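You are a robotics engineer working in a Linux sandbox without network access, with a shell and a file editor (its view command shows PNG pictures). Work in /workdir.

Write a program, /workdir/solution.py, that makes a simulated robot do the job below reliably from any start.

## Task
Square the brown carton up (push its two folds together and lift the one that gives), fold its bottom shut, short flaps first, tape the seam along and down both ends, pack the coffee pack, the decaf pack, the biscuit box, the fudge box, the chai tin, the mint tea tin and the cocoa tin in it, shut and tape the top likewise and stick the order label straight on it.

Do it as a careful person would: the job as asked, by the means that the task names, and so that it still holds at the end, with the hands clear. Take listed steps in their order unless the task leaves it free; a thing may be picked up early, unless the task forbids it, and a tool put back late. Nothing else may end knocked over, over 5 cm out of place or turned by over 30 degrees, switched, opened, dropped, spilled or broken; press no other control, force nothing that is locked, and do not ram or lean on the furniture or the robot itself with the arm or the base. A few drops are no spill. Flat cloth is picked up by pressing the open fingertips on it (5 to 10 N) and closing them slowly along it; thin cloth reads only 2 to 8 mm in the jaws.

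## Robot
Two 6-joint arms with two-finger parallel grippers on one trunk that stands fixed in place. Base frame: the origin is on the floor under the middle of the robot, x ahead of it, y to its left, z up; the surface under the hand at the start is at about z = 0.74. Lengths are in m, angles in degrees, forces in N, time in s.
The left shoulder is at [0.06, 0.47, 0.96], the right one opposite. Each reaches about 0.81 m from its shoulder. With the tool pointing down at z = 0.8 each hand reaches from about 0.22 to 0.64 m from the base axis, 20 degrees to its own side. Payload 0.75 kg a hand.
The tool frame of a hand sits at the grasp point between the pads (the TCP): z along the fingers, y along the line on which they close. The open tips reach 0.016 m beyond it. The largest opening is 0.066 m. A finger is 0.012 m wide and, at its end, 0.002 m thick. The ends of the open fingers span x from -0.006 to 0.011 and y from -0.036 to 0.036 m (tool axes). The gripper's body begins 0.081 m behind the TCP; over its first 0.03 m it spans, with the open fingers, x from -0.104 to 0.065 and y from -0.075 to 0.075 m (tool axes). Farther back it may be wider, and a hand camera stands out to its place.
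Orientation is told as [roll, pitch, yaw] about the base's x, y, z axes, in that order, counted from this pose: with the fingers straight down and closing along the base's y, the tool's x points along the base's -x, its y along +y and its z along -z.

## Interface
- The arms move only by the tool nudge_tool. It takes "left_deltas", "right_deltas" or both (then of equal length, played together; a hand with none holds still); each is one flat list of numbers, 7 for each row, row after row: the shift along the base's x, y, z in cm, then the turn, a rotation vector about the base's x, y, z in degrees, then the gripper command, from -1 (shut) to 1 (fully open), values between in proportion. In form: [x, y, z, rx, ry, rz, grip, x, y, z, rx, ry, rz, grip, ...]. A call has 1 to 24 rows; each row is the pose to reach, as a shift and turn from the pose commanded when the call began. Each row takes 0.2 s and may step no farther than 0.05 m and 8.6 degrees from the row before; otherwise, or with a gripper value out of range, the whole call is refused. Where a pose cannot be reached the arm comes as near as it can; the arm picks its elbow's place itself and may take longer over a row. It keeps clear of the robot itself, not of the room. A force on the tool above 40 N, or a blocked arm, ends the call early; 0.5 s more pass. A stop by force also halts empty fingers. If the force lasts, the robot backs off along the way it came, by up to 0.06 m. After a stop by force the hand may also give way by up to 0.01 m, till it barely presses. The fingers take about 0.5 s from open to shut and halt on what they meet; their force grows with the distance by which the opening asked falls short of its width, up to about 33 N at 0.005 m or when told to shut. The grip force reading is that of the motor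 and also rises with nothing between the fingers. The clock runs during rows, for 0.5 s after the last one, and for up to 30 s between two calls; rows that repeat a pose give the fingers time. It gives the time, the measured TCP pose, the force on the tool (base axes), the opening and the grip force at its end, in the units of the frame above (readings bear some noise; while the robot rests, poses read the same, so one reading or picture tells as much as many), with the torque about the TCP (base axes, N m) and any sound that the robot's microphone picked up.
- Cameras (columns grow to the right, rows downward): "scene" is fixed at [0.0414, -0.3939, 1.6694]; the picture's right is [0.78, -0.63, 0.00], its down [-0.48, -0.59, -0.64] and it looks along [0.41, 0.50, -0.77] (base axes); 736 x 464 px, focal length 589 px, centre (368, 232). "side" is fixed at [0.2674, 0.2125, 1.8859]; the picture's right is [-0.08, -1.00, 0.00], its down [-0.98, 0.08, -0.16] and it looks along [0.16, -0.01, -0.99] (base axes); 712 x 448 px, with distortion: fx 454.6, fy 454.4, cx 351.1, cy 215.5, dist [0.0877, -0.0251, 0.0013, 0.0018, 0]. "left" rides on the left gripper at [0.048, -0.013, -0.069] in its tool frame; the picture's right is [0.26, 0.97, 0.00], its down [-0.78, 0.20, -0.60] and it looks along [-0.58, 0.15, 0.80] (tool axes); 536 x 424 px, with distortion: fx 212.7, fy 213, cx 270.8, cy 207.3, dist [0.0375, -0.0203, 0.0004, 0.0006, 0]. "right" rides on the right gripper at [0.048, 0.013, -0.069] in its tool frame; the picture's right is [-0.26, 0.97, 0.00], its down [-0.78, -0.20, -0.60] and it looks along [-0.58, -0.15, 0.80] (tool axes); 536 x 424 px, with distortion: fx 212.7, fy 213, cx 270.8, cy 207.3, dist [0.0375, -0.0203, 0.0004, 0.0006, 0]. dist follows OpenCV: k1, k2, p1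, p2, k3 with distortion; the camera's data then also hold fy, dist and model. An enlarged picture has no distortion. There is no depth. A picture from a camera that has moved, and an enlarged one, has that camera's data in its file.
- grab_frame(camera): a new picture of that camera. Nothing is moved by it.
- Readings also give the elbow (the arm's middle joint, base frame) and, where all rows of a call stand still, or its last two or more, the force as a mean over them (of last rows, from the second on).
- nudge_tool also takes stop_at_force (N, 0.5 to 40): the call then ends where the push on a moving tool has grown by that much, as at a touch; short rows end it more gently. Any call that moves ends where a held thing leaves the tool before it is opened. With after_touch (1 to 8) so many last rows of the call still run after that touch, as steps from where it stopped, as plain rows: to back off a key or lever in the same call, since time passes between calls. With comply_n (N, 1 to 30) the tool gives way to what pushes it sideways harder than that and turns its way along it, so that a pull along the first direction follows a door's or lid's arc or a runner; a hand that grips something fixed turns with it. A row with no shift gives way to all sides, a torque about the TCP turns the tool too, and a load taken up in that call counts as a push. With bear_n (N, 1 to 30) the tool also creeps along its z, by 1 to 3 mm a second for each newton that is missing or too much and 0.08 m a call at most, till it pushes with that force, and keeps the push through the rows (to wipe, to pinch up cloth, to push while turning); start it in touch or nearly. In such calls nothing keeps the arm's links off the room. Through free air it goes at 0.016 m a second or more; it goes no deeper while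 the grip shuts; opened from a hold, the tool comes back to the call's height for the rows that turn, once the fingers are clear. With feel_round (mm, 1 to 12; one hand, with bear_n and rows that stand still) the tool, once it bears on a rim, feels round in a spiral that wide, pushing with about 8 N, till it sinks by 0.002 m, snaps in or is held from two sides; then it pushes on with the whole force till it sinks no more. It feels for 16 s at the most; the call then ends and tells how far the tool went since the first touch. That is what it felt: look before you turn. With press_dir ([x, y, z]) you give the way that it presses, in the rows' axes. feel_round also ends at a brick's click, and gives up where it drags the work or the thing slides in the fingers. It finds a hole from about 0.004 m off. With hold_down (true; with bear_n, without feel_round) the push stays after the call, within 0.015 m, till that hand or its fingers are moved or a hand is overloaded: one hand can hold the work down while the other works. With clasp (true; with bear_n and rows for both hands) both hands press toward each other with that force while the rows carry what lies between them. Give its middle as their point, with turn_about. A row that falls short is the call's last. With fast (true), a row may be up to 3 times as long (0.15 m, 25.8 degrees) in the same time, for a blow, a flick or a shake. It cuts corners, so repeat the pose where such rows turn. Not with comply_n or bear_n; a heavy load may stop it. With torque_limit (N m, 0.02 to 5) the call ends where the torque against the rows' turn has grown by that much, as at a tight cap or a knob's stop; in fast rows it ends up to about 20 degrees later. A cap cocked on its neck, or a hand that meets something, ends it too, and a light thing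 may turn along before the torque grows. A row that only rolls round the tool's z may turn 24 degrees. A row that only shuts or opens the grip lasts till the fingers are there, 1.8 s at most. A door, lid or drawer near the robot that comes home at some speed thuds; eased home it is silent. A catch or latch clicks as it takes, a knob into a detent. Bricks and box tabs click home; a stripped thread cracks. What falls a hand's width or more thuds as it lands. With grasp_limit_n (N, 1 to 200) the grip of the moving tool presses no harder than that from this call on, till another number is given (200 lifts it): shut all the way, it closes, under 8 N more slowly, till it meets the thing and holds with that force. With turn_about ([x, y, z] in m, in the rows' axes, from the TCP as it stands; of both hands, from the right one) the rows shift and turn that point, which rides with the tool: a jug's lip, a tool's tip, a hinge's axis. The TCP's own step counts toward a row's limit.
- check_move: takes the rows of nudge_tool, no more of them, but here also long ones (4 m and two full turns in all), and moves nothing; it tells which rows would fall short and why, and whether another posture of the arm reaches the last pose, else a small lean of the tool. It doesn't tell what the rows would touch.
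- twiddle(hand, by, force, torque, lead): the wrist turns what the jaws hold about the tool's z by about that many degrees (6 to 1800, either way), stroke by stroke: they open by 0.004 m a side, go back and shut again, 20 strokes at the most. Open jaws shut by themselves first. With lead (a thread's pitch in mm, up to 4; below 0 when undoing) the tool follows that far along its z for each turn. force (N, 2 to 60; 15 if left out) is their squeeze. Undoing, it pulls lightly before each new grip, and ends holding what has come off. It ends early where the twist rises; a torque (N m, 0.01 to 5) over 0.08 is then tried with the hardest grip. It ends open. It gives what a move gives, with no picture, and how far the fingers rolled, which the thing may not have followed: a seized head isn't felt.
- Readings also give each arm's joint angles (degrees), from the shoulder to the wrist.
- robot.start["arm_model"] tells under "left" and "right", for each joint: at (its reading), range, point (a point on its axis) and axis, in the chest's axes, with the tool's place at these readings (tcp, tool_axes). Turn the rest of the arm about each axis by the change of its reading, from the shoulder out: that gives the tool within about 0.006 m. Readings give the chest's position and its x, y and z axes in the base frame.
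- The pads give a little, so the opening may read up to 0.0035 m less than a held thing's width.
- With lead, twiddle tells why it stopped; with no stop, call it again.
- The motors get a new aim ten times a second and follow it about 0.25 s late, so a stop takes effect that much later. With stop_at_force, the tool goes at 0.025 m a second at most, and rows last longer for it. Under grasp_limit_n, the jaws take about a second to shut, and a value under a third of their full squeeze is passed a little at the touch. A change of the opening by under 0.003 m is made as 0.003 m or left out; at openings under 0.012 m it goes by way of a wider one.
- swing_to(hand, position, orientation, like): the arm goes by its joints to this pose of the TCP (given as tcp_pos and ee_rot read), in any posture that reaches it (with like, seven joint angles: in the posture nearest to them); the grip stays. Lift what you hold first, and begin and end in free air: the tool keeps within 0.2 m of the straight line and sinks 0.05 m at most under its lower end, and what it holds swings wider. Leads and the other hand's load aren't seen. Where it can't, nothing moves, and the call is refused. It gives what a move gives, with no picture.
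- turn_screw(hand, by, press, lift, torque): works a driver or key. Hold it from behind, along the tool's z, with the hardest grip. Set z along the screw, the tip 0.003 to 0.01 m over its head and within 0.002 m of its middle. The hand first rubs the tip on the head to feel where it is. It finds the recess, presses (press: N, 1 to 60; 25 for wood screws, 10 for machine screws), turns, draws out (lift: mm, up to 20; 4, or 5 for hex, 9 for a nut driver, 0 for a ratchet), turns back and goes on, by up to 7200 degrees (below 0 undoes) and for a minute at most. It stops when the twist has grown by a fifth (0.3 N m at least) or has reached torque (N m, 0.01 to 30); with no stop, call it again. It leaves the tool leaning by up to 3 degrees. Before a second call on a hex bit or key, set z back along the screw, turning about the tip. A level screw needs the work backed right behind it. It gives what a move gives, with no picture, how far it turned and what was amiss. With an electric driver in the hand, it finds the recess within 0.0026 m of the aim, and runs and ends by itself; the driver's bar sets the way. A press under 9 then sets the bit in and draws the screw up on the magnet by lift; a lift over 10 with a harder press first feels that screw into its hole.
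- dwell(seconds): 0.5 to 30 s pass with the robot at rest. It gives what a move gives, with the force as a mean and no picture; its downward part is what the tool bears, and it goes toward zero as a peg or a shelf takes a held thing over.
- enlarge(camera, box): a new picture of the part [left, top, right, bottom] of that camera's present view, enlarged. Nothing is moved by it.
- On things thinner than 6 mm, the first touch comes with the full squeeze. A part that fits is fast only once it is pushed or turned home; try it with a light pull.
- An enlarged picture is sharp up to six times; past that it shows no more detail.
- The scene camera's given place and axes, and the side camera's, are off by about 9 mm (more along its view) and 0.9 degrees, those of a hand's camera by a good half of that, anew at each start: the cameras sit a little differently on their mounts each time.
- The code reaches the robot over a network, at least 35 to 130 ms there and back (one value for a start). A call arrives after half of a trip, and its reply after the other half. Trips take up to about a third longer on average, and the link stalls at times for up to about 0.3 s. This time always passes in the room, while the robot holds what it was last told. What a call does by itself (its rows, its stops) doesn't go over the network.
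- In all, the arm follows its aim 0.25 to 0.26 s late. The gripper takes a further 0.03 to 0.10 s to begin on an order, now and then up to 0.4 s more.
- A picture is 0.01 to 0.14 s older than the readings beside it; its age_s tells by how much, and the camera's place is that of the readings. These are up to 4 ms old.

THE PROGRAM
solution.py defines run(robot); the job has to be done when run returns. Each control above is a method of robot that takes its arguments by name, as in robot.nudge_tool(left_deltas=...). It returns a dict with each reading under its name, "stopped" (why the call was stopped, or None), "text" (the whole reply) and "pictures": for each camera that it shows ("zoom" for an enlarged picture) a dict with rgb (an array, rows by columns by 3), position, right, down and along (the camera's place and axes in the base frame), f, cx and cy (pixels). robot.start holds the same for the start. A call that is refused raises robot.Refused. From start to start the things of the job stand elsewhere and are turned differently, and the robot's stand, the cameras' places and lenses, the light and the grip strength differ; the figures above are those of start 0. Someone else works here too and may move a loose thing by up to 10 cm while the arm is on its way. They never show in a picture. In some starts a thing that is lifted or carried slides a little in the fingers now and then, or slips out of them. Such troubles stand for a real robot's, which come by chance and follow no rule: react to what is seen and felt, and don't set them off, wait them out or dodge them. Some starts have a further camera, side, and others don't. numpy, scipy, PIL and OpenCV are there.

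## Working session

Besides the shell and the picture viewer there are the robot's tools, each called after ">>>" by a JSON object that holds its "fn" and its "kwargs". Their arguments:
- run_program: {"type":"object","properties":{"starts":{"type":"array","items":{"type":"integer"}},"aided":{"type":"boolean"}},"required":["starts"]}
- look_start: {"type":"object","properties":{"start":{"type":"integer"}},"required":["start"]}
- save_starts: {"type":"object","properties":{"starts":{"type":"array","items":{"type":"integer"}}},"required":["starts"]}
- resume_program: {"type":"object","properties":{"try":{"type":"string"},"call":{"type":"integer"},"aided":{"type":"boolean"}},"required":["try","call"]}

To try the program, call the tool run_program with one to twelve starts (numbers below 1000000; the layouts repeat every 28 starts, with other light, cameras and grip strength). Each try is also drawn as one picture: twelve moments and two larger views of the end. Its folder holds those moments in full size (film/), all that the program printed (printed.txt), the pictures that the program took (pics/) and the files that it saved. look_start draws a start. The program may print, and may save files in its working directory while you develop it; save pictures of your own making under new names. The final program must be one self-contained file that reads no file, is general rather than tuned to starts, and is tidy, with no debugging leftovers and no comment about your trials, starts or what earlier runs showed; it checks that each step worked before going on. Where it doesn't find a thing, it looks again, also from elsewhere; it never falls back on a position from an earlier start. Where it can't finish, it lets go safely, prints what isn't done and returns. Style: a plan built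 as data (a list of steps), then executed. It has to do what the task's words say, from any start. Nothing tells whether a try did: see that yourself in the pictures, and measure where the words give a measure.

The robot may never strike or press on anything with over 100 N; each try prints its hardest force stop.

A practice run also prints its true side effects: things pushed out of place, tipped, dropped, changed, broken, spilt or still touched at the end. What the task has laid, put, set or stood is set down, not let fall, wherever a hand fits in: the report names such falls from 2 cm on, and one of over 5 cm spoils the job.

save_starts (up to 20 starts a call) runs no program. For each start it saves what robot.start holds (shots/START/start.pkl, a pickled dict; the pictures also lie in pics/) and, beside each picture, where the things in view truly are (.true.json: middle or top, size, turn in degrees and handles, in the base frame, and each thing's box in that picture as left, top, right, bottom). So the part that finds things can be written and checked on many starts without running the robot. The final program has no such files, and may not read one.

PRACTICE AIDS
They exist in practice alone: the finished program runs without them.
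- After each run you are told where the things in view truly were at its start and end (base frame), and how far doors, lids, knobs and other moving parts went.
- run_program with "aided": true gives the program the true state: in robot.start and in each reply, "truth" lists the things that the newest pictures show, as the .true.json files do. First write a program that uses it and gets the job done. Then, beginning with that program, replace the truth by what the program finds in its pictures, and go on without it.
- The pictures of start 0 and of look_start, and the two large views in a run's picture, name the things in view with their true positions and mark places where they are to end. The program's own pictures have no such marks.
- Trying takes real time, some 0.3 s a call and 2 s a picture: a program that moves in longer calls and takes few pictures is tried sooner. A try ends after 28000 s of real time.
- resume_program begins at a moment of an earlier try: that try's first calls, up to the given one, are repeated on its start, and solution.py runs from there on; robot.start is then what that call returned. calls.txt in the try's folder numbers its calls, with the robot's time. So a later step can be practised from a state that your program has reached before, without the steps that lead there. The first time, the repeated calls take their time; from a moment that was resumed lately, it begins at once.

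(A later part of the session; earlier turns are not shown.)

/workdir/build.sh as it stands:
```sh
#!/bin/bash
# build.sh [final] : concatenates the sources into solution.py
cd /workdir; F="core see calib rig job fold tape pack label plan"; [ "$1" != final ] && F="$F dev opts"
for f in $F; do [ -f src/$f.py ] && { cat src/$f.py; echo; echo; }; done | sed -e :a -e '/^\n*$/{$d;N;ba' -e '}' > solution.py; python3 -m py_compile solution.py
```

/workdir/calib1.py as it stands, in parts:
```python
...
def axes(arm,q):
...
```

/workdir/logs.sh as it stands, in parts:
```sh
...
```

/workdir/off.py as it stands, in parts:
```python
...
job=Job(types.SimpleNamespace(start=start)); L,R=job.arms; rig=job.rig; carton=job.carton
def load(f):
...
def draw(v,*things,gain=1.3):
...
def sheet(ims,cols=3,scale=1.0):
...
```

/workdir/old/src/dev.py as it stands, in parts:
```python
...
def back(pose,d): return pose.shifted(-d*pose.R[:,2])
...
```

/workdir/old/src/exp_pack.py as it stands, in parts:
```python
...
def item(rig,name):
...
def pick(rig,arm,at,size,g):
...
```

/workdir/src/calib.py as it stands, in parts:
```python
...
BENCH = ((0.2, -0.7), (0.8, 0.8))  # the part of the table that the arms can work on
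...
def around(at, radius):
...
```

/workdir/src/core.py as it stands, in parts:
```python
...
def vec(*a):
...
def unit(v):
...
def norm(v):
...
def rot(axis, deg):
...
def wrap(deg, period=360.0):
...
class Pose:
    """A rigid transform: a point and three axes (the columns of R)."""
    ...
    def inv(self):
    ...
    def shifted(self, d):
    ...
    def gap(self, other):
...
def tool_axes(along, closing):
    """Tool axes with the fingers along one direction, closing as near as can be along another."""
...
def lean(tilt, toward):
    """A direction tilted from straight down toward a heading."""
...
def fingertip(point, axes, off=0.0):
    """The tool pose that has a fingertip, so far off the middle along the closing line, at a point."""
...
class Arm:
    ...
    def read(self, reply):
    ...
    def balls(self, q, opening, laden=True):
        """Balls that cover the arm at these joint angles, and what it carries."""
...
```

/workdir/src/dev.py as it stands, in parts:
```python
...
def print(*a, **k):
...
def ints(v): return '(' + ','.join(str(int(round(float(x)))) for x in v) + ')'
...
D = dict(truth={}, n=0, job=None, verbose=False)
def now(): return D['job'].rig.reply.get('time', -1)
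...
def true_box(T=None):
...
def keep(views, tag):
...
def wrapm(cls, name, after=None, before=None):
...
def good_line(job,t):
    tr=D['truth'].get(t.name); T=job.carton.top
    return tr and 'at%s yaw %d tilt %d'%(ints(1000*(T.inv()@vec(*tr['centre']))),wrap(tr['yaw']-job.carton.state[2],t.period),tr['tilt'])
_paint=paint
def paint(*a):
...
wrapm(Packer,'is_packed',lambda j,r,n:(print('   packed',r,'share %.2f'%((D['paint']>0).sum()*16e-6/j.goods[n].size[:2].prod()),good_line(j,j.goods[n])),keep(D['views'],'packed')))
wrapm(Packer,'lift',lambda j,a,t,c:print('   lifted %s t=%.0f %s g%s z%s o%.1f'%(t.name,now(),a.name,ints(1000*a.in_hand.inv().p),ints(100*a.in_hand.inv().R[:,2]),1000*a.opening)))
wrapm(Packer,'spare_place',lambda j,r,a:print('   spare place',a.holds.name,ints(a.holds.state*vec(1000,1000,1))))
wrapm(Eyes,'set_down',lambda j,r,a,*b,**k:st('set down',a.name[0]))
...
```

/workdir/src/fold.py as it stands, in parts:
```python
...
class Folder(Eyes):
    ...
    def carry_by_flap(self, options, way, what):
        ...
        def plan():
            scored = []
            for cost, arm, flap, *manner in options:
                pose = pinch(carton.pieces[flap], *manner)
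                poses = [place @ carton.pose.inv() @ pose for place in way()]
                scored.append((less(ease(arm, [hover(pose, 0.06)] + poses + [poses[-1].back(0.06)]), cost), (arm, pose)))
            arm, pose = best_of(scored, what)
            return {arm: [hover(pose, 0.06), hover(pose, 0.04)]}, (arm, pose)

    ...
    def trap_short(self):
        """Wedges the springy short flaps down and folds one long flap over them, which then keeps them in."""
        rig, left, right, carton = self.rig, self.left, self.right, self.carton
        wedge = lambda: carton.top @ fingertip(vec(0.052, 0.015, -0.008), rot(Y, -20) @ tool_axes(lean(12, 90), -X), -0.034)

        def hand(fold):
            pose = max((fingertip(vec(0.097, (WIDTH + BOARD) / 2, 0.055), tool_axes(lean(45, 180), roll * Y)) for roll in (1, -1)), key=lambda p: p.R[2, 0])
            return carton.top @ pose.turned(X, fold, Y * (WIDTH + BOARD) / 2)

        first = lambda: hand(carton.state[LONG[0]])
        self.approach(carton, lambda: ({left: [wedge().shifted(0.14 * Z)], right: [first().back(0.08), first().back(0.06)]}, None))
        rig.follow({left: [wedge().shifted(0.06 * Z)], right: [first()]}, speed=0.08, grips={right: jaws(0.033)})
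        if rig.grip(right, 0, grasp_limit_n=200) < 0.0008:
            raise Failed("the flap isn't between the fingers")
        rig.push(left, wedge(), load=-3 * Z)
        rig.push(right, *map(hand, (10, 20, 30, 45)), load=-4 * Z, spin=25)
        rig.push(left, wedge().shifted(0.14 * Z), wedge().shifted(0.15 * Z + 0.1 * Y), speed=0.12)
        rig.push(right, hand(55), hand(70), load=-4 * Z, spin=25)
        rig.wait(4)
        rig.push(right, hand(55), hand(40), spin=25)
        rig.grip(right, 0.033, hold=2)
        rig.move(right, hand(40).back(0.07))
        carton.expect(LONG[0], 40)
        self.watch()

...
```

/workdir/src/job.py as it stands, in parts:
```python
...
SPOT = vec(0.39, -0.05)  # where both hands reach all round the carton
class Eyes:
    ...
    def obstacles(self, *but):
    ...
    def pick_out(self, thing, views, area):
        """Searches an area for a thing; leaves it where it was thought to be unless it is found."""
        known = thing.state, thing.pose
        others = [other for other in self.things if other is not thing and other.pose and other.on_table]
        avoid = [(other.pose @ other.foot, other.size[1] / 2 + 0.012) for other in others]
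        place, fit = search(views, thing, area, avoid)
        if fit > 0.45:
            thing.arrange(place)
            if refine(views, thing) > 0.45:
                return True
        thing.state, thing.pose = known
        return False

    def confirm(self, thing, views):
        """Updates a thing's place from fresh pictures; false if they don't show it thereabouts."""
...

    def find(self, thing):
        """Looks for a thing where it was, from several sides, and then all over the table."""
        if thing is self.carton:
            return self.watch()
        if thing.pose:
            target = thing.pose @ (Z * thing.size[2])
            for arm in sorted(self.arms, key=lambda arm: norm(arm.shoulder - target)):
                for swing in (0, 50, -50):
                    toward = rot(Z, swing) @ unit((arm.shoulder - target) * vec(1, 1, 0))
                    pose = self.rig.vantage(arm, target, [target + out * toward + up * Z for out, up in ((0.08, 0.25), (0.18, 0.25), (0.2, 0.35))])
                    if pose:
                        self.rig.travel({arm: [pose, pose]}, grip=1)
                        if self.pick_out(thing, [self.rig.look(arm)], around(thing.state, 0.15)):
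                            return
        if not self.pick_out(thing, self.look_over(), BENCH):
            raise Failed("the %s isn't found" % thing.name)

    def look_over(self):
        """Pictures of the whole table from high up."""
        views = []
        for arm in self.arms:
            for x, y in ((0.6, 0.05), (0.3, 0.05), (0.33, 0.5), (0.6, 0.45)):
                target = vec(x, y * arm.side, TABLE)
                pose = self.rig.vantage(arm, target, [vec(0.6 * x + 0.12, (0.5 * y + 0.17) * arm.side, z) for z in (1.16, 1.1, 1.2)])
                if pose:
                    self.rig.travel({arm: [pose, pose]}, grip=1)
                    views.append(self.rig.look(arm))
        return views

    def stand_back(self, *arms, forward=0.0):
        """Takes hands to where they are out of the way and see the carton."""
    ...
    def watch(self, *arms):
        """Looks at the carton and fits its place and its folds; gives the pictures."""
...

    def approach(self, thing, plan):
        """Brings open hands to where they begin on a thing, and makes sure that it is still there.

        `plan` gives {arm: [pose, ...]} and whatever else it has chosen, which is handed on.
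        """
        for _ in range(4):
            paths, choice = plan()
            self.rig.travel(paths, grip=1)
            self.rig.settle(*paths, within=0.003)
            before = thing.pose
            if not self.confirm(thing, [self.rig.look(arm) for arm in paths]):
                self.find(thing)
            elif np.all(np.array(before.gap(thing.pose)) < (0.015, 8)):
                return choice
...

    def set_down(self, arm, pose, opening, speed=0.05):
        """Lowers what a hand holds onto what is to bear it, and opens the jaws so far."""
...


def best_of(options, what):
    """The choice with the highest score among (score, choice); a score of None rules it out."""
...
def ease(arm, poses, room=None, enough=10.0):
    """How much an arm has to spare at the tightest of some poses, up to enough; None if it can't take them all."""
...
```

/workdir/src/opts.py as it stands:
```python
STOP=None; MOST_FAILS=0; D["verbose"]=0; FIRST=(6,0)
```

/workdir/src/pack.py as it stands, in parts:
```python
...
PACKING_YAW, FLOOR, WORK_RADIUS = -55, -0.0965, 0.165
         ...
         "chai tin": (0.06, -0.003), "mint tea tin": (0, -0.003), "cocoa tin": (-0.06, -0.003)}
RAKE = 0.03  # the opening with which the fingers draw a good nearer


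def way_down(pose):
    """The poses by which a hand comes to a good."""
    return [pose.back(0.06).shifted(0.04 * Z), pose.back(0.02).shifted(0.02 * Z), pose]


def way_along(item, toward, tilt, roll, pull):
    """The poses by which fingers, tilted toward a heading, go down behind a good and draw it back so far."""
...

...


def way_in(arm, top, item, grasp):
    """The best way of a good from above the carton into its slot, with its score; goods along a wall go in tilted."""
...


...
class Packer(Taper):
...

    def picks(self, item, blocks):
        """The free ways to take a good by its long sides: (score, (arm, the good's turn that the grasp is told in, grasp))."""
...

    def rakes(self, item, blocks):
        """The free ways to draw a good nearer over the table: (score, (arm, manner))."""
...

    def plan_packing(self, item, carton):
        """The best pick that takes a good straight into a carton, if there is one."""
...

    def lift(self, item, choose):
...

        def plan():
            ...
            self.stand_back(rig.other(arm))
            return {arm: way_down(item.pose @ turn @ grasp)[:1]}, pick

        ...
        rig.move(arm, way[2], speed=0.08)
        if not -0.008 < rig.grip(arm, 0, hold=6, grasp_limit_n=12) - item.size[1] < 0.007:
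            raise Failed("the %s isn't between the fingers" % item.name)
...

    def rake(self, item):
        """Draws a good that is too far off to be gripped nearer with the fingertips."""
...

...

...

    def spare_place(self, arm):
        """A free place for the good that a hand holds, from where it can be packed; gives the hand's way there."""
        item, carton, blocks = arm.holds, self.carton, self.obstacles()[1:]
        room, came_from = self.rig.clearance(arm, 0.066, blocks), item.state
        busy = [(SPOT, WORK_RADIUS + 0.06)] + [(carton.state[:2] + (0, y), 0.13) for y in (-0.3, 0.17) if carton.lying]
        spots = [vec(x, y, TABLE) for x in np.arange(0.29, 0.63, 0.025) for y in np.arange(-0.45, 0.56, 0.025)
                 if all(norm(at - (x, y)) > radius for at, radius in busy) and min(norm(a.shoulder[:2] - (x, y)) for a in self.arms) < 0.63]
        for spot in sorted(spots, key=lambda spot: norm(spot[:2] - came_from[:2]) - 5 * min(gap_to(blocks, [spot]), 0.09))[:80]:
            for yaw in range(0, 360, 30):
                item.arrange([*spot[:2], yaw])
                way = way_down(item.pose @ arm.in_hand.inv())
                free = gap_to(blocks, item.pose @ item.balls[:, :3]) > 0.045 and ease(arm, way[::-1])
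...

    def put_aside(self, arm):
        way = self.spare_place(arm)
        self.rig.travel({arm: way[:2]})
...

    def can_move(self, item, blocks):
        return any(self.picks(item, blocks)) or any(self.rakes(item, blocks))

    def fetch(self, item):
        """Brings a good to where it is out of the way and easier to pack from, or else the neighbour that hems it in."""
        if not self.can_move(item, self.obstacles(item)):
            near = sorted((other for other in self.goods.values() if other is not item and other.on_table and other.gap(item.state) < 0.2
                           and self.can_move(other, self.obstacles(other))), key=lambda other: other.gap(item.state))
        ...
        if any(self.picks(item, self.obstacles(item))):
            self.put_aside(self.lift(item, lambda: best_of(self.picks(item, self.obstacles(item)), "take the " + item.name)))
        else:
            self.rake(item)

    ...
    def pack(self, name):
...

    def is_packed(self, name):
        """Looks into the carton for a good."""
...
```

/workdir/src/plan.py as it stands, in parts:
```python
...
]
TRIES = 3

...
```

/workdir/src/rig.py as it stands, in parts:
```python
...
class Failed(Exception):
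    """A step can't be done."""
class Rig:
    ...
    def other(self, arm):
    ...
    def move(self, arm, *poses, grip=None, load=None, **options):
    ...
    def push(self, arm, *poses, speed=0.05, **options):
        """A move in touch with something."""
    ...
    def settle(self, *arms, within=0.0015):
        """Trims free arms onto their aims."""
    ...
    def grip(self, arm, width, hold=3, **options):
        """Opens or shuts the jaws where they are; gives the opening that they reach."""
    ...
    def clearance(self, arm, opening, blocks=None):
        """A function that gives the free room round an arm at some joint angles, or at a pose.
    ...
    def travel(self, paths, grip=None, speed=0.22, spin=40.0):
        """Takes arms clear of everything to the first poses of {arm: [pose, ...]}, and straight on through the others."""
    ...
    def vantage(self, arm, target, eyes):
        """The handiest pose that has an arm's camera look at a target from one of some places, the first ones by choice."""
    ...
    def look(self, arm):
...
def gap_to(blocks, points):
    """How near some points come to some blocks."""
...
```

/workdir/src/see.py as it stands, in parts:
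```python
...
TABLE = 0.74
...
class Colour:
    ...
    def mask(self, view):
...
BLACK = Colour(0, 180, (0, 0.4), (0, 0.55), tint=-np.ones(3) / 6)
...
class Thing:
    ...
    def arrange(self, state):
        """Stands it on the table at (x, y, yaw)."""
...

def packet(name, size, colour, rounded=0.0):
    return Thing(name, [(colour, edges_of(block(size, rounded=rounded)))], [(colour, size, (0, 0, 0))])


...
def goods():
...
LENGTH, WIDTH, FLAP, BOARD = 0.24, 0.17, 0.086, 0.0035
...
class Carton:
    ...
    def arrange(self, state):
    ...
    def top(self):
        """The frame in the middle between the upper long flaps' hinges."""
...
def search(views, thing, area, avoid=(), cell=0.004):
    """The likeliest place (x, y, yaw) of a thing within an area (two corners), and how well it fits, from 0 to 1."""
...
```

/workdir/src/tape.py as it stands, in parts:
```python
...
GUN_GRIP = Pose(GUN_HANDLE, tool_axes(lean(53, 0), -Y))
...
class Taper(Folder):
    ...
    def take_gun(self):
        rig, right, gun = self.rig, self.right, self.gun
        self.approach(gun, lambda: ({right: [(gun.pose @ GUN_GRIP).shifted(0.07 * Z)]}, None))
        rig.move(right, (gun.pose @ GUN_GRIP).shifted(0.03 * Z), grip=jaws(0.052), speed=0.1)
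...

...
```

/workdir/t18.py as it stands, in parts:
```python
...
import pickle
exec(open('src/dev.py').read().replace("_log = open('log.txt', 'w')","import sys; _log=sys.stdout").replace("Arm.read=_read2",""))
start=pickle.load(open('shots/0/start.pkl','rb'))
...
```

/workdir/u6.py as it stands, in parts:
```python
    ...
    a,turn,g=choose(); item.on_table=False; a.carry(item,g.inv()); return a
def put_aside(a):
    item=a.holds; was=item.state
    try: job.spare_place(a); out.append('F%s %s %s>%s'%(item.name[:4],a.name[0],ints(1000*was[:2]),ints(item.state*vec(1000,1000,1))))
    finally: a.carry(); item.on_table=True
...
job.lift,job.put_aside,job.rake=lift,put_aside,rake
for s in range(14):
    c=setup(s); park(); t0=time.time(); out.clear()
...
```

```bash
cd /workdir; python3 - <<'E'
s=open('src/pack.py').read()
s=s.replace("RAKE = 0.03  # the opening with which the fingers draw a good nearer\n","")
i,j=s.index('def way_along('),s.index('def way_in(')
s=s[:i]+'''def way_round(item, end, side, angle, axes):
    """The poses by which shut fingers push on a long side of a good near an end, so that it turns, and where that leaves it."""
    along = item.size[0] / 2 - 0.011
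    pivot = item.pose @ (-end * X * (0.27 * norm(item.size[:2])) ** 2 / along)
    turned = lambda share: item.pose.turned(Z, -end * side * angle * share, pivot)

    def hand(share, off=0.0, up=0.0):
        overhang = max(0.0, 0.014 * side * turned(share).R[:, 1] @ axes[:, 2] / -axes[2, 2])
        return fingertip(turned(share) @ vec(end * along, side * (item.size[1] / 2 + 0.006 + overhang + off), item.size[2] - 0.014 + up), axes)
    way = [hand(0, 0.01, 0.06).back(0.04), hand(0, 0.01, 0.025), hand(0, 0.01), *map(hand, np.linspace(0, 1, 5)), hand(1, 0.008).back(0.05).shifted(0.02 * Z)]
    return way, vec(*turned(1).p[:2], item.state[2] - end * side * angle)


def remoteness(arm, place, period):
    """How hard a good at a place is to grip for an arm: its distance, and more if it lies across the way from the shoulder."""
    x, y = place[:2] - arm.shoulder[:2]
    return math.hypot(x, y) + 0.1 * math.sin(math.radians(wrap(place[2] - math.degrees(math.atan2(y, x)), period))) ** 2


'''+s[j:]
i,j=s.index('    def rakes('),s.index('    def plan_packing(')
s=s[:i]+'''    def turns(self, item, blocks):
        """The free ways to turn a good on the table till it is easier to grip: (score, (arm, manner))."""
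        for arm in self.arms:
            room, out = self.rig.clearance(arm, 0, blocks), unit((item.pose.p - arm.shoulder) * vec(1, 1, 0))
            for end, side, angle, tilt, roll in product((1, -1), (1, -1), (25, 40, 55, 70), (15, 25, 33, 40), (1, -1)):
                manner = end, side, angle, tool_axes(out * math.tan(math.radians(tilt)) - Z, roll * np.cross(Z, out))
                way, place = way_round(item, *manner)
                left = remoteness(arm, place, item.period)
                score = left < min(0.76, remoteness(arm, item.state, item.period) - 0.015) and ease(arm, way) and ease(arm, way, room, 6)
                if score and gap_to(blocks[1:], Pose(vec(*place[:2], TABLE), rot(Z, place[2])) @ item.balls[:, :3]) > 0.028:
                    yield score - 400 * left - tilt / 8, (arm, manner)

'''+s[j:]
i,j=s.index('    def rake('),s.index('    def spare_place(')
s=s[:i]+'''    def turn(self, item):
        """Turns a far good with a fingertip till it points to the arm."""
        rig = self.rig

        def plan():
            arm, manner = best_of(self.turns(item, self.obstacles(item)), "reach the " + item.name)
            self.stand_back(rig.other(arm))
            return {arm: way_round(item, *manner)[0][:1]}, (arm, manner)

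        arm, manner = self.approach(item, plan)
        way, place = way_round(item, *manner)
        rig.grip(arm, 0, grasp_limit_n=200)
        rig.move(arm, way[1], speed=0.1)
        rig.settle(arm)
        rig.move(arm, way[2], speed=0.06)
        rig.push(arm, *way[3:], speed=0.04)
        item.arrange(place)
        self.find(item)

'''+s[j:]
s=s.replace("any(self.rakes(item, blocks))","any(self.turns(item, blocks))").replace("self.rake(item)","self.turn(item)")
s=s.replace('''    def spare_place(self, arm):
        """A free place for the good that a hand holds, from where it can be packed; gives the hand's way there."""''','''    def spare_place(self, arm, busy):
        """The hand's way to a free place, outside some circles, from where the good that it holds can be packed."""''')
s=s.replace("busy = [(SPOT, WORK_RADIUS + 0.06)] +","busy = busy + [(SPOT, WORK_RADIUS + 0.06)] +")
s=s.replace('''    def put_aside(self, arm):
        way = self.spare_place(arm)''','''    def put_aside(self, arm, *busy):
        way = self.spare_place(arm, list(busy))''')
s=s.replace('''        if not self.can_move(item, self.obstacles(item)):
            near =''','''        busy = []
        if not self.can_move(item, self.obstacles(item)):
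            busy.append((item.state[:2], 0.25))
            near =''').replace('''"take the " + item.name)))''','''"take the " + item.name)), *busy)''')
open('src/pack.py','w').write(s)
s=open('u6.py').read()
s=s.replace("def put_aside(a):","def put_aside(a,*b):").replace("job.spare_place(a)","job.spare_place(a,list(b))")
i,j=s.index('def rake'),s.index('for s in range')
s=s[:i]+'''def turn(item):
    a,m=best_of(job.turns(item,job.obstacles(item)),'reach '+item.name+ints(item.state*vec(1000,1000,1))); out.append('T%s %s %s %s t%.0f'%(item.name[:4],a.name[0],ints(1000*item.state[:2]),m[:3],math.degrees(math.acos(-m[3][2,2])))); item.arrange(way_round(item,*m)[1])
job.lift,job.put_aside,job.turn=lift,put_aside,turn
'''+s[j:]
open('u6.py','w').write(s)
s=open('src/dev.py').read()
s=s.replace("lambda j,r,a:print('   spare place'","lambda j,r,a,b:print('   spare place'"); open('src/dev.py','w').write(s)
E
./build.sh; timeout 500 python3 u6.py;  timeout 200 python3 u6.py 1
```

```text
0 | l l l Tfudg l (638,139) (-1, -1, 70) t40 l l l l 1s
1 | l l l l l l l 1s
2 | l Tdeca l (637,222) (1, -1, 70) t25 l l l l l l 1s
3 Tfudg l (572,2) (-1, 1, 40) t40 Ffudg l (558,-2)>(615,175,120) | l l l l l l l 1s
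4 Fbisc l (461,151)>(590,325,0) Ffudg r (603,-41)>(615,-175,180) | l l l r l l Fcoco l (618,211)>(590,225,90) l 1s
5 | l l l l l l l 1s
6 | l l l Tfudg l (663,158) (1, -1, 70) t40 l l l l 1s
7 | l l l l l l Fcoco l (638,169)>(565,175,90) l 1s
8 | l l l l l Fmint l (640,121)>(590,150,90) l l 1s
9 | l l l l l l l 1s
10 | l l Tbisc l (677,221) (-1, 1, 70) t33 Fbisc l (656,206)>(615,200,330) l l l l l 1s
11 | l l Tbisc r (667,-175) (1, -1, 70) t33 r Tfudg l (679,134) (1, -1, 40) t40 Ffudg l (693,136)>(615,200,120) l l l Fcoco l (542,80)>(540,125,90) l 2s
12 | Fcoff l (385,144)>(315,175,0) l l l Tfudg l (581,43) (1, -1, 70) t33 Fcoco l (501,178)>(415,250,0) !!there is no way to reach fudge box(558,35,145) l l l 2s
13 | l l l Ffudg l (610,256)>(590,250,120) l l Fmint l (642,112)>(590,150,0) l l 1s
0 | l l l Tfudg l (638,139) (1, 1, 70) t33 l l l l 1s
1 | l l l l l l l 1s
2 | l l l l l l l 1s
3 Ffudg r (572,2)>(615,-175,180) | l l l r l l l 1s
4 Fbisc l (461,151)>(565,350,0) Ffudg r (603,-41)>(615,-175,0) | l l l r l l Fcoco l (618,211)>(590,225,90) l 1s
5 | l l l l l Fmint l (620,116)>(590,150,0) l l 1s
6 | l l l l l l l 1s
7 | l l l l l l Fcoco l (638,169)>(565,175,90) l 2s
8 | l l l l l Fmint l (640,121)>(590,150,90) l l 1s
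9 | l l l l l l l 1s
10 | l l Tbisc l (677,221) (-1, -1, 70) t40 Fbisc l (661,242)>(615,250,90) l Tfudg l (663,393) (-1, 1, 70) t33 l l l l 1s
11 | l l Tbisc r (667,-175) (1, -1, 55) t40 Tbisc r (678,-157) (-1, 1, 25) t25 r Tfudg l (679,134) (-1, -1, 40) t40 Ffudg l (679,148)>(615,175,0) l l l Fcoco l (542,80)>(540,125,90) l 2s
12 Fcoff l (385,144)>(290,200,0) | l l l Ffudg l (581,43)>(565,100,90) l l l l 1s
13 | l l l l l Fmint l (642,112)>(590,150,90) l l 1s
```

```bash
cd /workdir; python3 - <<'E'
s=open('src/pack.py').read()
i,j=s.index('    def picks('),s.index('    def plan_packing(')
s=s[:i]+'''    def picks(self, item, blocks, pose=None):
        """The free ways to take a good by its long sides: (score, (arm, the good's turn that the grasp is told in, grasp))."""
        spare = 0.4 * (item.size[0] - item.size[1])
        for arm in self.arms:
            room = self.rig.clearance(arm, 0.064, blocks)
            for along, tilt, yaw in product({0.0, -spare, spare}, (0, -12, 12, -24, 24, -33, 33, -41, 41, -48, 48), range(0, 360, item.period)):
                turn, grasp = Pose(R=rot(Z, yaw)), fingertip(vec(along, 0, 0.012), tool_axes(lean(tilt, 0), Y))
                way = way_down((pose or item.pose) @ turn @ grasp)
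                score = ease(arm, way[::-1]) and room(way[0]) > 0.01 and ease(arm, way[:0:-1], room, 8)
                if score:
                    yield score - abs(along) / 0.01 - 2 * (tilt / 30) ** 2, (arm, turn, grasp)

    def turns(self, item, blocks):
        """The free ways to turn a good on the table so that it can then be gripped: (score, (arm, manner))."""
        for end, side, angle in product((1, -1), (1, -1), (25, 40, 55, 70)):
            pose = pushed_round(item, end, side, angle)
            then = gap_to(blocks[1:], pose @ item.balls[:, :3]) > 0.028 and sorted(score for score, _ in self.picks(item, blocks, pose))
            for arm in self.arms if then else []:
                room, out = self.rig.clearance(arm, 0, blocks), unit((item.pose.p - arm.shoulder) * vec(1, 1, 0))
                for tilt, roll in product((15, 25, 33, 40), (1, -1)):
                    manner = end, side, angle, tool_axes(out * math.tan(math.radians(tilt)) - Z, roll * np.cross(Z, out))
                    way = way_round(item, *manner)
                    score = ease(arm, way) and ease(arm, way, room, 6)
                    if score:
                        yield score + then[-1] + min(len(then), 12) / 2 - tilt / 8 - angle / 30, (arm, manner)

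'''+s[j:]
i,j=s.index('def way_round('),s.index('def way_in(')
s=s[:i]+'''def pushed_round(item, end, side, angle):
    """A good's pose once a push on a long side, near an end, has turned it so far."""
    pivot = -end * X * (0.27 * norm(item.size[:2])) ** 2 / (item.size[0] / 2 - 0.011)
    return item.pose.turned(Z, -end * side * angle, item.pose @ pivot)


def way_round(item, end, side, angle, axes):
    """The poses by which shut fingers with these axes push a good round."""
    def hand(share, off=0.0, up=0.0):
        pose = pushed_round(item, end, side, angle * share)
        off += 0.006 + max(0.0, 0.014 * side * pose.R[:, 1] @ axes[:, 2] / -axes[2, 2])
        return fingertip(pose @ (item.size * vec(end / 2, side / 2, 1) + vec(-0.011 * end, side * off, up - 0.014)), axes)
    return [hand(0, 0.01, 0.06).back(0.04), hand(0, 0.01, 0.025), hand(0, 0.01), *map(hand, np.linspace(0, 1, 5)), hand(1, 0.008, 0.02).back(0.05)]


'''+s[j:]
s=s.replace("way_round(item, *manner)[0][:1]","way_round(item, *manner)[:1]").replace("way, place = way_round(item, *manner)","way = way_round(item, *manner)")
s=s.replace("        item.arrange(place)\n        self.find(item)","        item.arrange(place_of(pushed_round(item, *manner[:3])))\n        self.find(item)")
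s=s.replace('''        spots = [vec(x, y, TABLE) for x in np.arange(0.29, 0.63, 0.025) for y in np.arange(-0.45, 0.56, 0.025)
                 if all(norm(at - (x, y)) > radius for at, radius in busy) and min(norm(a.shoulder[:2] - (x, y)) for a in self.arms) < 0.63]
        for spot in sorted(spots, key=lambda spot: norm(spot[:2] - came_from[:2]) - 5 * min(gap_to(blocks, [spot]), 0.09))[:80]:
''','''        spots = [vec(x, y, TABLE) for x in np.arange(0.29, 0.63, 0.025) for y in np.arange(-0.45, 0.56, 0.025)
                 if all(norm(at - (x, y)) > radius for at, radius in busy)]
        cost = lambda spot: (norm(spot[:2] - came_from[:2]) - 5 * min(gap_to(blocks, [spot]), 0.09)
                             + 3 * max(0.55, min(norm((spot - other.shoulder)[:2]) for other in self.arms)))
        for spot in sorted(spots, key=cost)[:80]:
''')
open('src/pack.py','w').write(s)
s=open('src/see.py').read()
s=s.replace('''def packet(name''','''def place_of(pose):
    return vec(*pose.p[:2], math.degrees(math.atan2(pose.R[1, 0], pose.R[0, 0])))


def packet(name''',1); open('src/see.py','w').write(s)
s=open('u6.py').read()
s=s.replace("way_round(item,*m)[1]","place_of(pushed_round(item,*m[:3]))"); open('u6.py','w').write(s)
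E
./build.sh; timeout 300 python3 u6.py | grep '[TF!]';  timeout 200 python3 u6.py 2 | grep '!!'; timeout 200 python3 u6.py 3 | grep '!!'
```

```text
0 | l l l Tfudg l (638,139) (-1, -1, 55) t40 l l l l 1s
2 | l Tdeca l (637,222) (1, -1, 55) t25 l l l l l l 2s
3 Tfudg l (572,2) (-1, -1, 40) t33 Ffudg r (585,-3)>(590,-250,150) | l l l r l l l 1s
4 Fbisc l (461,151)>(590,325,0) Ffudg r (603,-41)>(615,-275,150) | l l l r l l Fcoco l (618,211)>(565,250,60) l 2s
6 | l l l Tfudg l (663,158) (-1, 1, 55) t40 Ffudg l (681,165)>(565,250,0) l l l l 2s
7 | l l l l l l Fcoco l (638,169)>(540,200,60) l 1s
8 | l l l l l Fmint l (640,121)>(540,150,90) l l 1s
10 | l l Tbisc l (677,221) (-1, 1, 40) t33 Fbisc l (663,215)>(565,250,60) l l l l l 2s
11 | l l Tbisc r (667,-175) (1, -1, 55) t33 r Tfudg l (679,134) (1, -1, 40) t40 Ffudg l (693,136)>(540,200,90) l l l Fcoco l (542,80)>(515,150,60) l 3s
12 | Fcoff l (385,144)>(315,175,0) l l l Tfudg l (581,43) (1, -1, 55) t33 l l l l 2s
13 | l l l Ffudg l (610,256)>(565,250,0) l l Fmint l (642,112)>(540,200,0) l l 1s
11 Fcoco l (542,80)>(590,400,0) !!there is no way to reach fudge box(679,134,-92) !!there is no way to reach fudge box(679,134,-92) | l l r !!there is no way to reach fudge box(679,134,-92) l l l 5s
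12 !!there is no place for the fudge box | Fcoff l (385,144)>(290,175,60) l l l l l l l 2s
```

```bash
cd /workdir; cat > u9.py <<'E'
from off import *
ims=[]
for f,n in zip(sorted(glob.glob('runs/118_start6/v*packed.pkl')),job.goods):
    V,d=load(f); v=V[0]; item=job.goods[n]; floor=carton.top@Pose(FLOOR*Z)
    ims.append(draw(v,carton,gain=1.6)); m=np.dstack([item.blocks[0][0].mask(v)*255,v.clear*80,BLACK.mask(v)*0]).astype(np.uint8); ims.append(m)
sheet(ims[::2]+ims[1::2],3,0.8)
E
python3 u9.py
```

```text
(no output)
```

View /workdir/v/a.png

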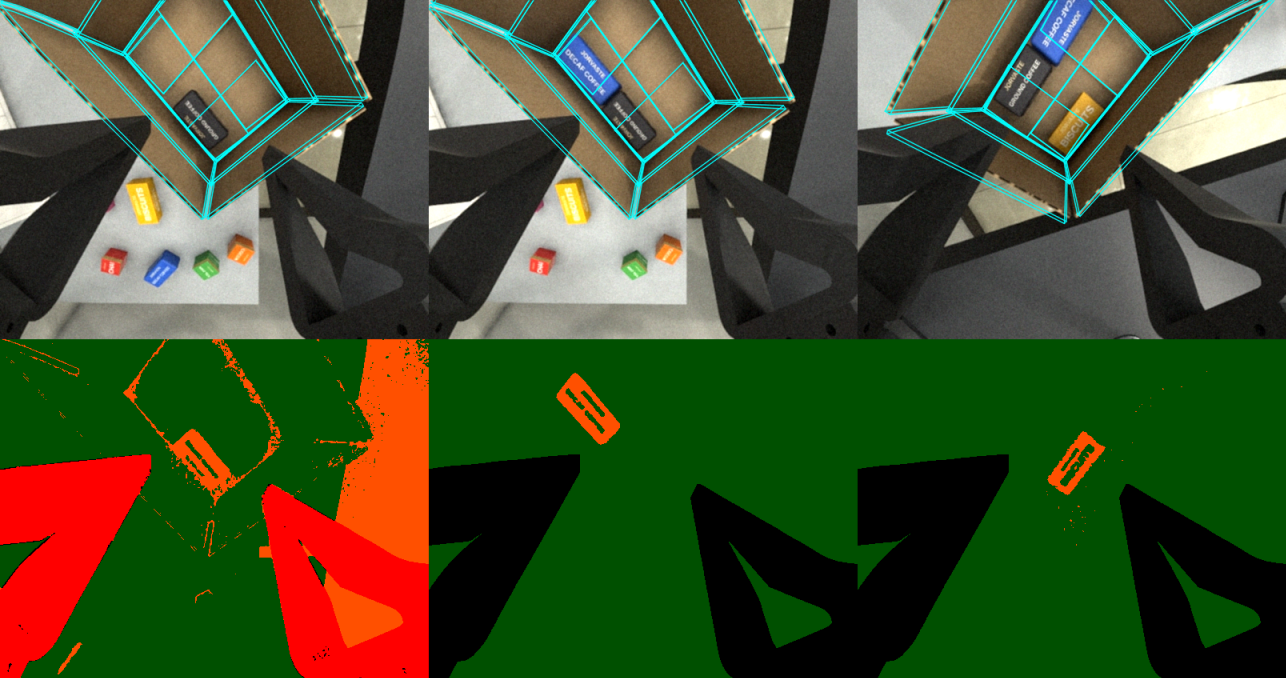

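```bash
cd /workdir; cat > u9.py <<'E'
from off import *
for f in sorted(glob.glob('runs/118_start6/v*packed.pkl')):
    V,d=load(f); floor=carton.top@Pose(FLOOR*Z)
    print(*['%s %s %.2f |'%(n[:4],ints(1000*(floor.inv()@vec(*r[0][:2],0))[:2]),r[1]) for n,item in job.goods.items() for r in [search(V,item,around(floor.p,0.1))]])
    r=search(V,job.goods['coffee pack'],around(floor.p,0.1),[(floor@vec(-0.05,0.058,0),0.08)]); print(ints(1000*(floor.inv()@vec(*r[0][:2],0))[:2]),r[1])
E
python3 u9.py
```

```text
coff (-47,52) 0.67 | deca (25,-139) 0.07 | bisc (25,-139) 0.08 | fudg (25,-139) 0.07 | chai (25,-139) 0.07 | mint (25,-139) 0.07 | coco (-15,-106) 0.17 |
(-67,-61) 0.10097964107990265
coff (-70,53) 0.61 | deca (51,53) 0.71 | bisc (-3,123) 0.05 | fudg (26,-139) 0.05 | chai (26,-139) 0.05 | mint (26,-139) 0.05 | coco (7,-97) 0.15 |
(66,76) 0.22354204952716827
coff (-97,28) 0.44 | deca (51,53) 0.50 | bisc (-47,-55) 0.61 | fudg (137,23) 0.07 | chai (139,26) 0.08 | mint (139,26) 0.08 | coco (29,-107) 0.33 |
(28,83) 0.2724727690219879
```

```bash
cd /workdir; cat > ed.py <<'E'
def sub(f,a,b,n=1):
    f='/workdir/src/'+f; s=open(f).read(); assert s.count(a)>=1,(f,a); open(f,'w').write(s.replace(a,b) if n==0 else s.replace(a,b,n))
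def cut(f,a,b,new):
    """replace from marker a up to marker b (None: the end)"""
    f='/workdir/src/'+f; s=open(f).read(); i=s.index(a); j=s.index(b,i) if b else len(s); open(f,'w').write(s[:i]+new+s[j:])
E
python3 - <<'E'
from ed import *
cut('pack.py','    def is_packed(',None,'''    def sees_inside(self, item):
        """Looks down into the carton for a good."""
        floor = self.carton.top @ Pose(FLOOR * Z)
        for arm in self.arms:
            pose = self.rig.vantage(arm, floor.p, [floor.p + vec(x, y * arm.side, z) for x, y, z in ((0, 0.01, 0.34), (-0.03, 0.04, 0.33), (-0.04, 0.07, 0.36))])
            if pose:
                self.rig.travel({arm: [pose, pose]}, grip=1)
                place, fit = search([self.rig.look(arm)], item, around(floor.p, 0.11))
                if fit > 0.4 and np.all(np.abs(floor.inv() @ vec(*place[:2], TABLE))[:2] < (LENGTH / 2, WIDTH / 2)):
                    return True
                self.stand_back(arm)
        return False

    def is_packed(self, name):
        """Looks for a good where it was left, in the carton or on the table, and if it isn't seen there, in the other place."""
        item = self.goods[name]
        here, there = (self.seek, self.sees_inside) if item.on_table else (self.sees_inside, self.seek)
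        if not here(item) and there(item):
            item.on_table = not item.on_table
        return not item.on_table
''')
cut('job.py','    def find(','    def look_over(','''    def seek(self, thing):
        """Looks for a thing where it was, from several sides, and then all over the table; gives whether it is found."""
        if thing.pose:
            target = thing.pose @ (Z * thing.size[2])
            for arm in sorted(self.arms, key=lambda arm: norm(arm.shoulder - target)):
                for swing in (0, 50, -50):
                    toward = rot(Z, swing) @ unit((arm.shoulder - target) * vec(1, 1, 0))
                    pose = self.rig.vantage(arm, target, [target + out * toward + up * Z for out, up in ((0.08, 0.25), (0.18, 0.25), (0.2, 0.35))])
                    if pose:
                        self.rig.travel({arm: [pose, pose]}, grip=1)
                        if self.pick_out(thing, [self.rig.look(arm)], around(thing.state, 0.15)):
                            return True
        return self.pick_out(thing, self.look_over(), BENCH)

    def find(self, thing):
        if thing is self.carton:
            self.watch()
        elif not self.seek(thing):
            raise Failed("the %s isn't found" % thing.name)

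''')
sub('job.py','''        place, fit = search(views, thing, area, avoid)
''','''        if self.carton.pose and not self.carton.lying and thing in self.things:
            avoid += [(self.carton.pose @ (x * X), 0.1) for x in (-0.04, 0.04)]
        place, fit = search(views, thing, area, avoid)
''')
cut('dev.py','_paint=paint',"wrapm(Packer,'lift'","""_search=search
def search(*a):
    D['search']=r=_search(*a); D['views']=a[0]; return r
wrapm(Packer,'sees_inside',lambda j,r,t:(print('   inside',r,'fit %.2f'%D['search'][1],good_line(j,t)),keep(D['views'],'packed')))
wrapm(Packer,'turn',lambda j,r,t:print('   turned t=%.0f'%now(),ints(t.state*vec(1000,1000,1))),lambda j,t:print('   turn',t.name,ints(t.state*vec(1000,1000,1))))
""")
E
echo 'STOP=None; MOST_FAILS=0; D["verbose"]=0' > src/opts.py; ./build.sh
```

```text
(no output)
```

>>> {"fn": "resume_program", "kwargs": {"try": "118_start6", "call": 252, "aided": true}}

```text
start 6: the program ran to its end; ended at 577 s after 83 calls; force stops 0; side effects: none; picture: runs/119_start6/film.png
truly, at the start (base frame, m): brown carton middle [0.5, -0.035, 0.742], turned -90.0 degrees; coffee pack middle [0.401, 0.21, 0.757], turned 21.0 degrees; brown carton inside top [0.455, -0.035, 0.828], turned -90.0 degrees; decaf pack middle [0.561, 0.382, 0.757], turned -132.0 degrees; biscuit box middle [0.56, 0.18, 0.755], turned -88.0 degrees; fudge box middle [0.663, 0.158, 0.754], turned 84.0 degrees; chai tin middle [0.681, 0.352, 0.758], turned -111.0 degrees; mint tea tin middle [0.443, 0.369, 0.758], turned 122.0 degrees; cocoa tin middle [0.357, 0.319, 0.758], turned 59.0 degrees; order label middle [0.745, -0.42, 0.815], turned -90.0 degrees; brown carton front bottom flap middle [0.406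, -0.035, 0.742], turned to 0.0 degrees (shut 90.0, open 0.0); brown carton left bottom flap middle [0.41, 0.0, 0.749], turned to 0.0 degrees (shut 90.0, open 0.0); brown carton back bottom flap middle [0.406, -0.205, 0.752], turned to 0.0 degrees (shut 90.0, open 0.0); brown carton left wall middle [0.5, 0.0, 0.749], turned to 2.0 degrees (shut 90.0, open 0.0); brown carton back wall middle [0.5, -0.205, 0.752], turned to 178.0 degrees (shut 90.0, open 0.0); brown carton left top flap middle [0.59, 0.0, 0.749], turned to 0.0 degrees (shut 90.0, open 0.0)
truly, at the end (base frame, m): brown carton middle [0.468, 0.002, 0.792], turned -55.0 degrees; coffee pack middle [0.417, 0.023, 0.764], turned -49.0 degrees; decaf pack middle [0.475, -0.062, 0.764], turned 126.0 degrees; biscuit box middle [0.322, -0.045, 0.762], turned -58.0 degrees; fudge box middle [0.38, -0.132, 0.761], turned 124.0 degrees; chai tin middle [0.43, -0.105, 0.765], turned -146.0 degrees; mint tea tin middle [0.395, -0.048, 0.762], turned 34.0 degrees; cocoa tin middle [0.411, 0.287, 0.758], turned 57.0 degrees; order label middle [0.745, -0.42, 0.815], turned -90.0 degrees; brown carton right top flap middle [0.468, -0.151, 0.882], turned to -0.0 degrees (shut 90.0, open 0.0); brown carton left wall middle [0.329, 0.05, 0.792], turned to 87.7 degrees (shut 90.0, open 0.0); brown carton back top flap middle [0.33, -0.102, 0.886], turned to 1.4 degrees (shut 90.0, open 0.0); brown carton left top flap middle [0.329, 0.05, 0.882], turned to -0.0 degrees (shut 90.0, open 0.0); brown carton left bottom flap middle [0.355, 0.015, 0.746], turned to 89.9 degrees (shut 90.0, open 0.0); brown carton right wall middle [0.468, -0.151, 0.792], turned to 87.7 degrees (shut 90.0, open 0.0); brown carton front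 bottom flap middle [0.433, -0.023, 0.742], turned to 90.2 degrees (shut 90.0, open 0.0)
truly, parts that move: brown carton front bottom flap turns from 90 (shut) to 0 (open) degrees: 0 at the start, 0 to 90.3 on the way, 90.2 at the end; brown carton left bottom flap turns from 90 (shut) to 0 (open) degrees: 0 at the start, 0 to 93.4 on the way, 89.9 at the end; brown carton back bottom flap turns from 90 (shut) to 0 (open) degrees: 0 at the start, 0 to 90.3 on the way, 90.2 at the end; brown carton left wall turns from 90 (shut) to 0 (open) degrees: 2 at the start, 2 to 87.7 on the way, 87.7 at the end; brown carton back wall turns from 90 (shut) to 0 (open) degrees: 178 at the start, 92.3 to 178 on the way, 92.3 at the end; brown carton left top flap turns from 90 (shut) to 0 (open) degrees: 0 at the start, 0 to 0 on the way, -0 at the end; brown carton right bottom flap turns from 90 (shut) to 0 (open) degrees: 91.9 at the start, 89.9 to 91.9 on the way, 89.9 at the end; brown carton right wall turns from 90 (shut) to 0 (open) degrees: 87.7 at the start, 87.7 to 87.7 on the way, 87.7 at the end
```

```bash
cd /workdir; ./logs.sh 1
```

```text
== runs/119_start6
resume (np.float64(0.0), (10, 2))
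STEP 10.2 pack fudge box t=449.4 call 252
   turn fudge box (653,160,83)
   confirm True q0.81 fudg(-11,1,1)
   pick_out True q0.88 fudg(-10,2,0)
   turned t=470 (594,179,86)
   confirm True q0.88 fudg(-11,0,0)
   lifted fudge box t=482 left g(-16,0,28) z(41,0,-91) o43.7
   set down t=491.8 | l p(376,-110,782) e(-4,1,-3) r0.8 F(3,-4,0) o52.6
   inside True fit 0.61 at(60,-47,-83) yaw -2 tilt 0
STEP 11.0 watch  t=498.3 call 280
   watch t=501 m0.94 q0.83 n2 est (389,-51,793) y-55 sh86 U(-2,2,-8,0) | err(-9,-1,1) -0.2 up(0,0,10) phi88
STEP 11.1 shift -55 t=501.0 call 282
STEP 11.2 pack chai tin t=501.0 call 282
   confirm True q0.83 chai(-12,1,0)
   lifted chai tin t=514 left g(-7,0,27) z(54,0,-84) o47.4
   set down t=524.4 | l p(417,-99,787) e(0,-2,10) r1.1 F(-5,8,8) o56.0
   inside True fit 0.68 at(68,3,-79) yaw 0 tilt 0
STEP 12.0 watch  t=531.7 call 301
   watch t=535 m0.92 q0.82 n2 est (389,-52,793) y-56 sh86 U(-1,2,-10,0) | err(-9,-2,1) -0.4 up(0,0,10) phi88
STEP 12.1 shift -55 t=534.8 call 303
STEP 12.2 pack mint tea tin t=534.8 call 303
   confirm True q0.81 mint(-12,1,1)
   lifted mint tea tin t=546 left g(-1,0,28) z(21,0,-98) o47.4
   set down t=557.0 | l p(383,-45,781) e(1,1,2) r0.7 F(0,-2,5) o56.0
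   inside True fit 0.80 at(0,7,-82) yaw 0 tilt 0
STEP 13.0 watch  t=563.7 call 322
   watch t=566 m0.91 q0.82 n2 est (389,-51,793) y-56 sh86 U(1,2,-9,0) | err(-9,-1,1) -0.2 up(0,0,10) phi88
STEP 13.1 shift -55 t=566.4 call 324
STEP 13.2 pack cocoa tin t=566.4 call 324
   pick_out True q0.61 coco(-11,0,0)
   confirm True q0.61 coco(-11,0,0)
   FAILED t=576.5 | l p(346,319,767) e(-1,1,-1) r0.3 F(1,0,2) o39.0 | r p(375,-321,1064) e(-1,1,0) r0.1 F(2,0,1) o65.9
    est (389,-51,793) y-56 sh86 U(1,2,-9,0) | err(-9,-1,0) -0.2 up(0,0,10) phi88 fB=90 lB=90
quit: the cocoa tin isn't between the fingers
```

```bash
cd /workdir; sed -n '253,272p;324,340p' runs/119_start6/calls.txt | cut -c1-150; ls runs/119_start6/ runs/119_start6/film; cat > u9.py <<'E'
from off import *
ims=[]
for f,n in [(sorted(glob.glob('runs/119_start6/v*confirm.pkl'))[0],'fudge box'),(sorted(glob.glob('runs/119_start6/v*pick.pkl'))[0],'fudge box'),(sorted(glob.glob('runs/119_start6/v*confirm.pkl'))[-1],'cocoa tin')]:
    V,d=load(f); v=V[0]; item=job.goods[n]; print(f,d['fresh'].get(n))
    ims.append(draw(v,item,gain=1.3))
sheet(ims,3,0.8)
E
python3 u9.py
```

```text
253 451.1 s nudge_tool
254 454.5 s nudge_tool
255 455.3 s nudge_tool
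256 455.5 s grab_frame
257 457.0 s nudge_tool
258 458.4 s nudge_tool
259 459.3 s nudge_tool
260 460.6 s nudge_tool
261 465.0 s nudge_tool
262 469.5 s nudge_tool
263 469.7 s grab_frame
264 470.9 s nudge_tool
265 473.7 s nudge_tool
266 474.6 s nudge_tool
267 474.7 s grab_frame
268 476.0 s nudge_tool
269 476.9 s nudge_tool
270 478.1 s nudge_tool
271 480.1 s nudge_tool
272 482.3 s nudge_tool
324 566.4 s nudge_tool
325 566.5 s grab_frame
326 566.7 s grab_frame
327 568.1 s nudge_tool
328 570.8 s nudge_tool
329 571.6 s nudge_tool
330 571.8 s grab_frame
331 573.2 s nudge_tool
332 574.5 s nudge_tool
333 576.5 s nudge_tool
334 576.6 s grab_frame
335 576.8 s enlarge
runs/119_start6/:
calls.txt
film
film.png
log.txt
pics
printed.txt
s0576.png
solution.py
v0455_confirm.pkl
v0469_pick.pkl
v0474_confirm.pkl
v0485_confirm.pkl
v0498_packed.pkl
v0501_watch.pkl
v0507_confirm.pkl
v0517_confirm.pkl
v0531_packed.pkl
v0534_watch.pkl
v0539_confirm.pkl
v0549_confirm.pkl
v0563_packed.pkl
v0566_watch.pkl
v0571_confirm.pkl
v0571_pick.pkl
v0576_fail.pkl

runs/119_start6/film:
00_295s.png
01_313s.png
02_350s.png
03_370s.png
04_391s.png
05_412s.png
06_459s.png
07_485s.png
08_512s.png
09_540s.png
10_577s.png
11_577s.png
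runs/119_start6/v0455_confirm.pkl {'name': 'fudge box', 'centre': [0.663, 0.158, 0.754], 'size': [0.075, 0.045, 0.028], 'yaw': 84.0, 'tilt': 0, 'foot_top_z': [0.74, 0.768]}
runs/119_start6/v0469_pick.pkl {'name': 'fudge box', 'centre': [0.604, 0.177, 0.754], 'size': [0.075, 0.045, 0.028], 'yaw': 86.0, 'tilt': 0, 'foot_top_z': [0.74, 0.768]}
runs/119_start6/v0571_confirm.pkl {'name': 'cocoa tin', 'centre': [0.357, 0.319, 0.758], 'size': [0.048, 0.048, 0.036], 'yaw': 59.0, 'tilt': 0, 'foot_top_z': [0.74, 0.776]}
```

View /workdir/v/a.png

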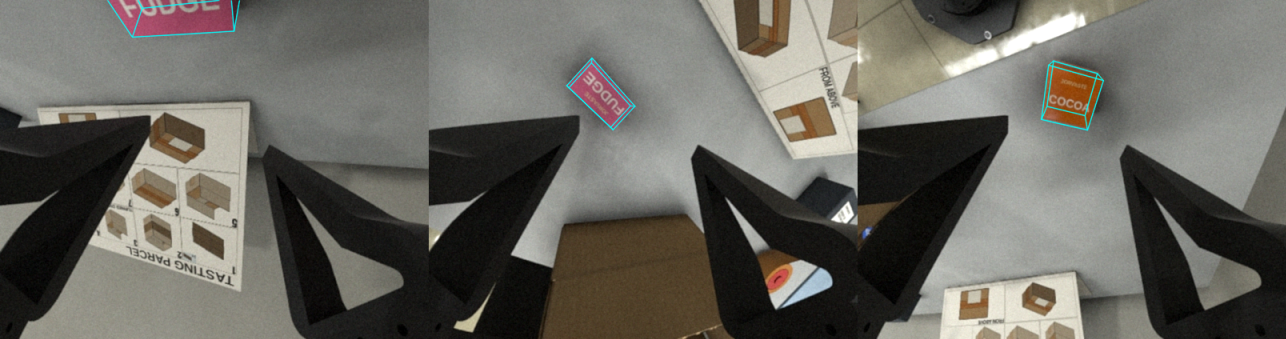

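```bash
cd /workdir; python3 - <<'E'
from ed import *
cut('job.py','    def approach(','    def set_down(','''    def stays(self, thing, paths):
        """Takes open hands along {arm: [pose, ...]} as long as a look from each pose shows a thing where it was."""
        before = thing.pose
        for poses in zip(*paths.values()):
            self.rig.travel({arm: [pose] for arm, pose in zip(paths, poses)}, grip=1)
            self.rig.settle(*paths, within=0.003)
            if not self.confirm(thing, [self.rig.look(arm) for arm in paths]):
                self.find(thing)
                return False
            if np.any(np.array(before.gap(thing.pose)) > (0.015, 8)):
                return False
        return True

    def approach(self, thing, plan):
        """Brings the hands to where they begin on a thing; `plan` gives their paths and whatever else it has chosen, which is handed on."""
        for _ in range(5):
            paths, choice = plan()
            if self.stays(thing, paths):
                return choice
        raise Failed("the %s doesn't stay put" % thing.name)

''')
sub('fold.py','{arm: [hover(pose, 0.06), hover(pose, 0.04)]}','{arm: [hover(pose, 0.045)]}')
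sub('fold.py','right: [first().back(0.08), first().back(0.06)]}','right: [first().back(0.065)]}')
sub('pack.py','[pose.back(0.06).shifted(0.04 * Z), pose.back(0.02).shifted(0.02 * Z), pose]','[pose.back(0.08).shifted(0.025 * Z), pose.back(0.022).shifted(0.015 * Z), pose]')
sub('pack.py','hand(0, 0.01, 0.06).back(0.04)','hand(0, 0.01, 0.03).back(0.06)')
sub('pack.py','way_down(item.pose @ turn @ grasp)[:1]}','way_down(item.pose @ turn @ grasp)[:2]}')
sub('pack.py','way_round(item, *manner)[:1]}','way_round(item, *manner)[:2]}')
sub('pack.py','fingertip(vec(along, 0, 0.012),','fingertip(vec(along, 0, item.size[2] - 0.018),')
sub('pack.py','hold=6, grasp_limit_n=12','hold=9, grasp_limit_n=12')
sub('pack.py','''        rig.move(arm, way[1], speed=0.1)
        rig.settle(arm)
        rig.move(arm, way[2], speed=0.08)
''','''        rig.move(arm, way[1], way[2], speed=0.08)
''')
sub('pack.py','''        rig.move(arm, way[1], speed=0.1)
        rig.settle(arm)
        rig.move(arm, way[2], speed=0.06)
''','''        rig.move(arm, way[1], way[2], speed=0.06)
''')
sub('tape.py','''{right: [(gun.pose @ GUN_GRIP).shifted(0.07 * Z)]}''','''{right: [(gun.pose @ GUN_GRIP).shifted(up * Z) for up in (0.09, 0.05)]}''')
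sub('plan.py','TRIES = 3','TRIES = 4')
sub('dev.py',"tr=D['truth'].get(t.name); T=job.carton.top","tr=D['truth'].get(t.name); T=job.carton.top; b=true_box(); T=T.shifted(b[0].p-job.carton.pose.p) if b else T")
E
echo 'STOP=None; MOST_FAILS=1; D["verbose"]=0' > src/opts.py; ./build.sh
```

```text
(no output)
```

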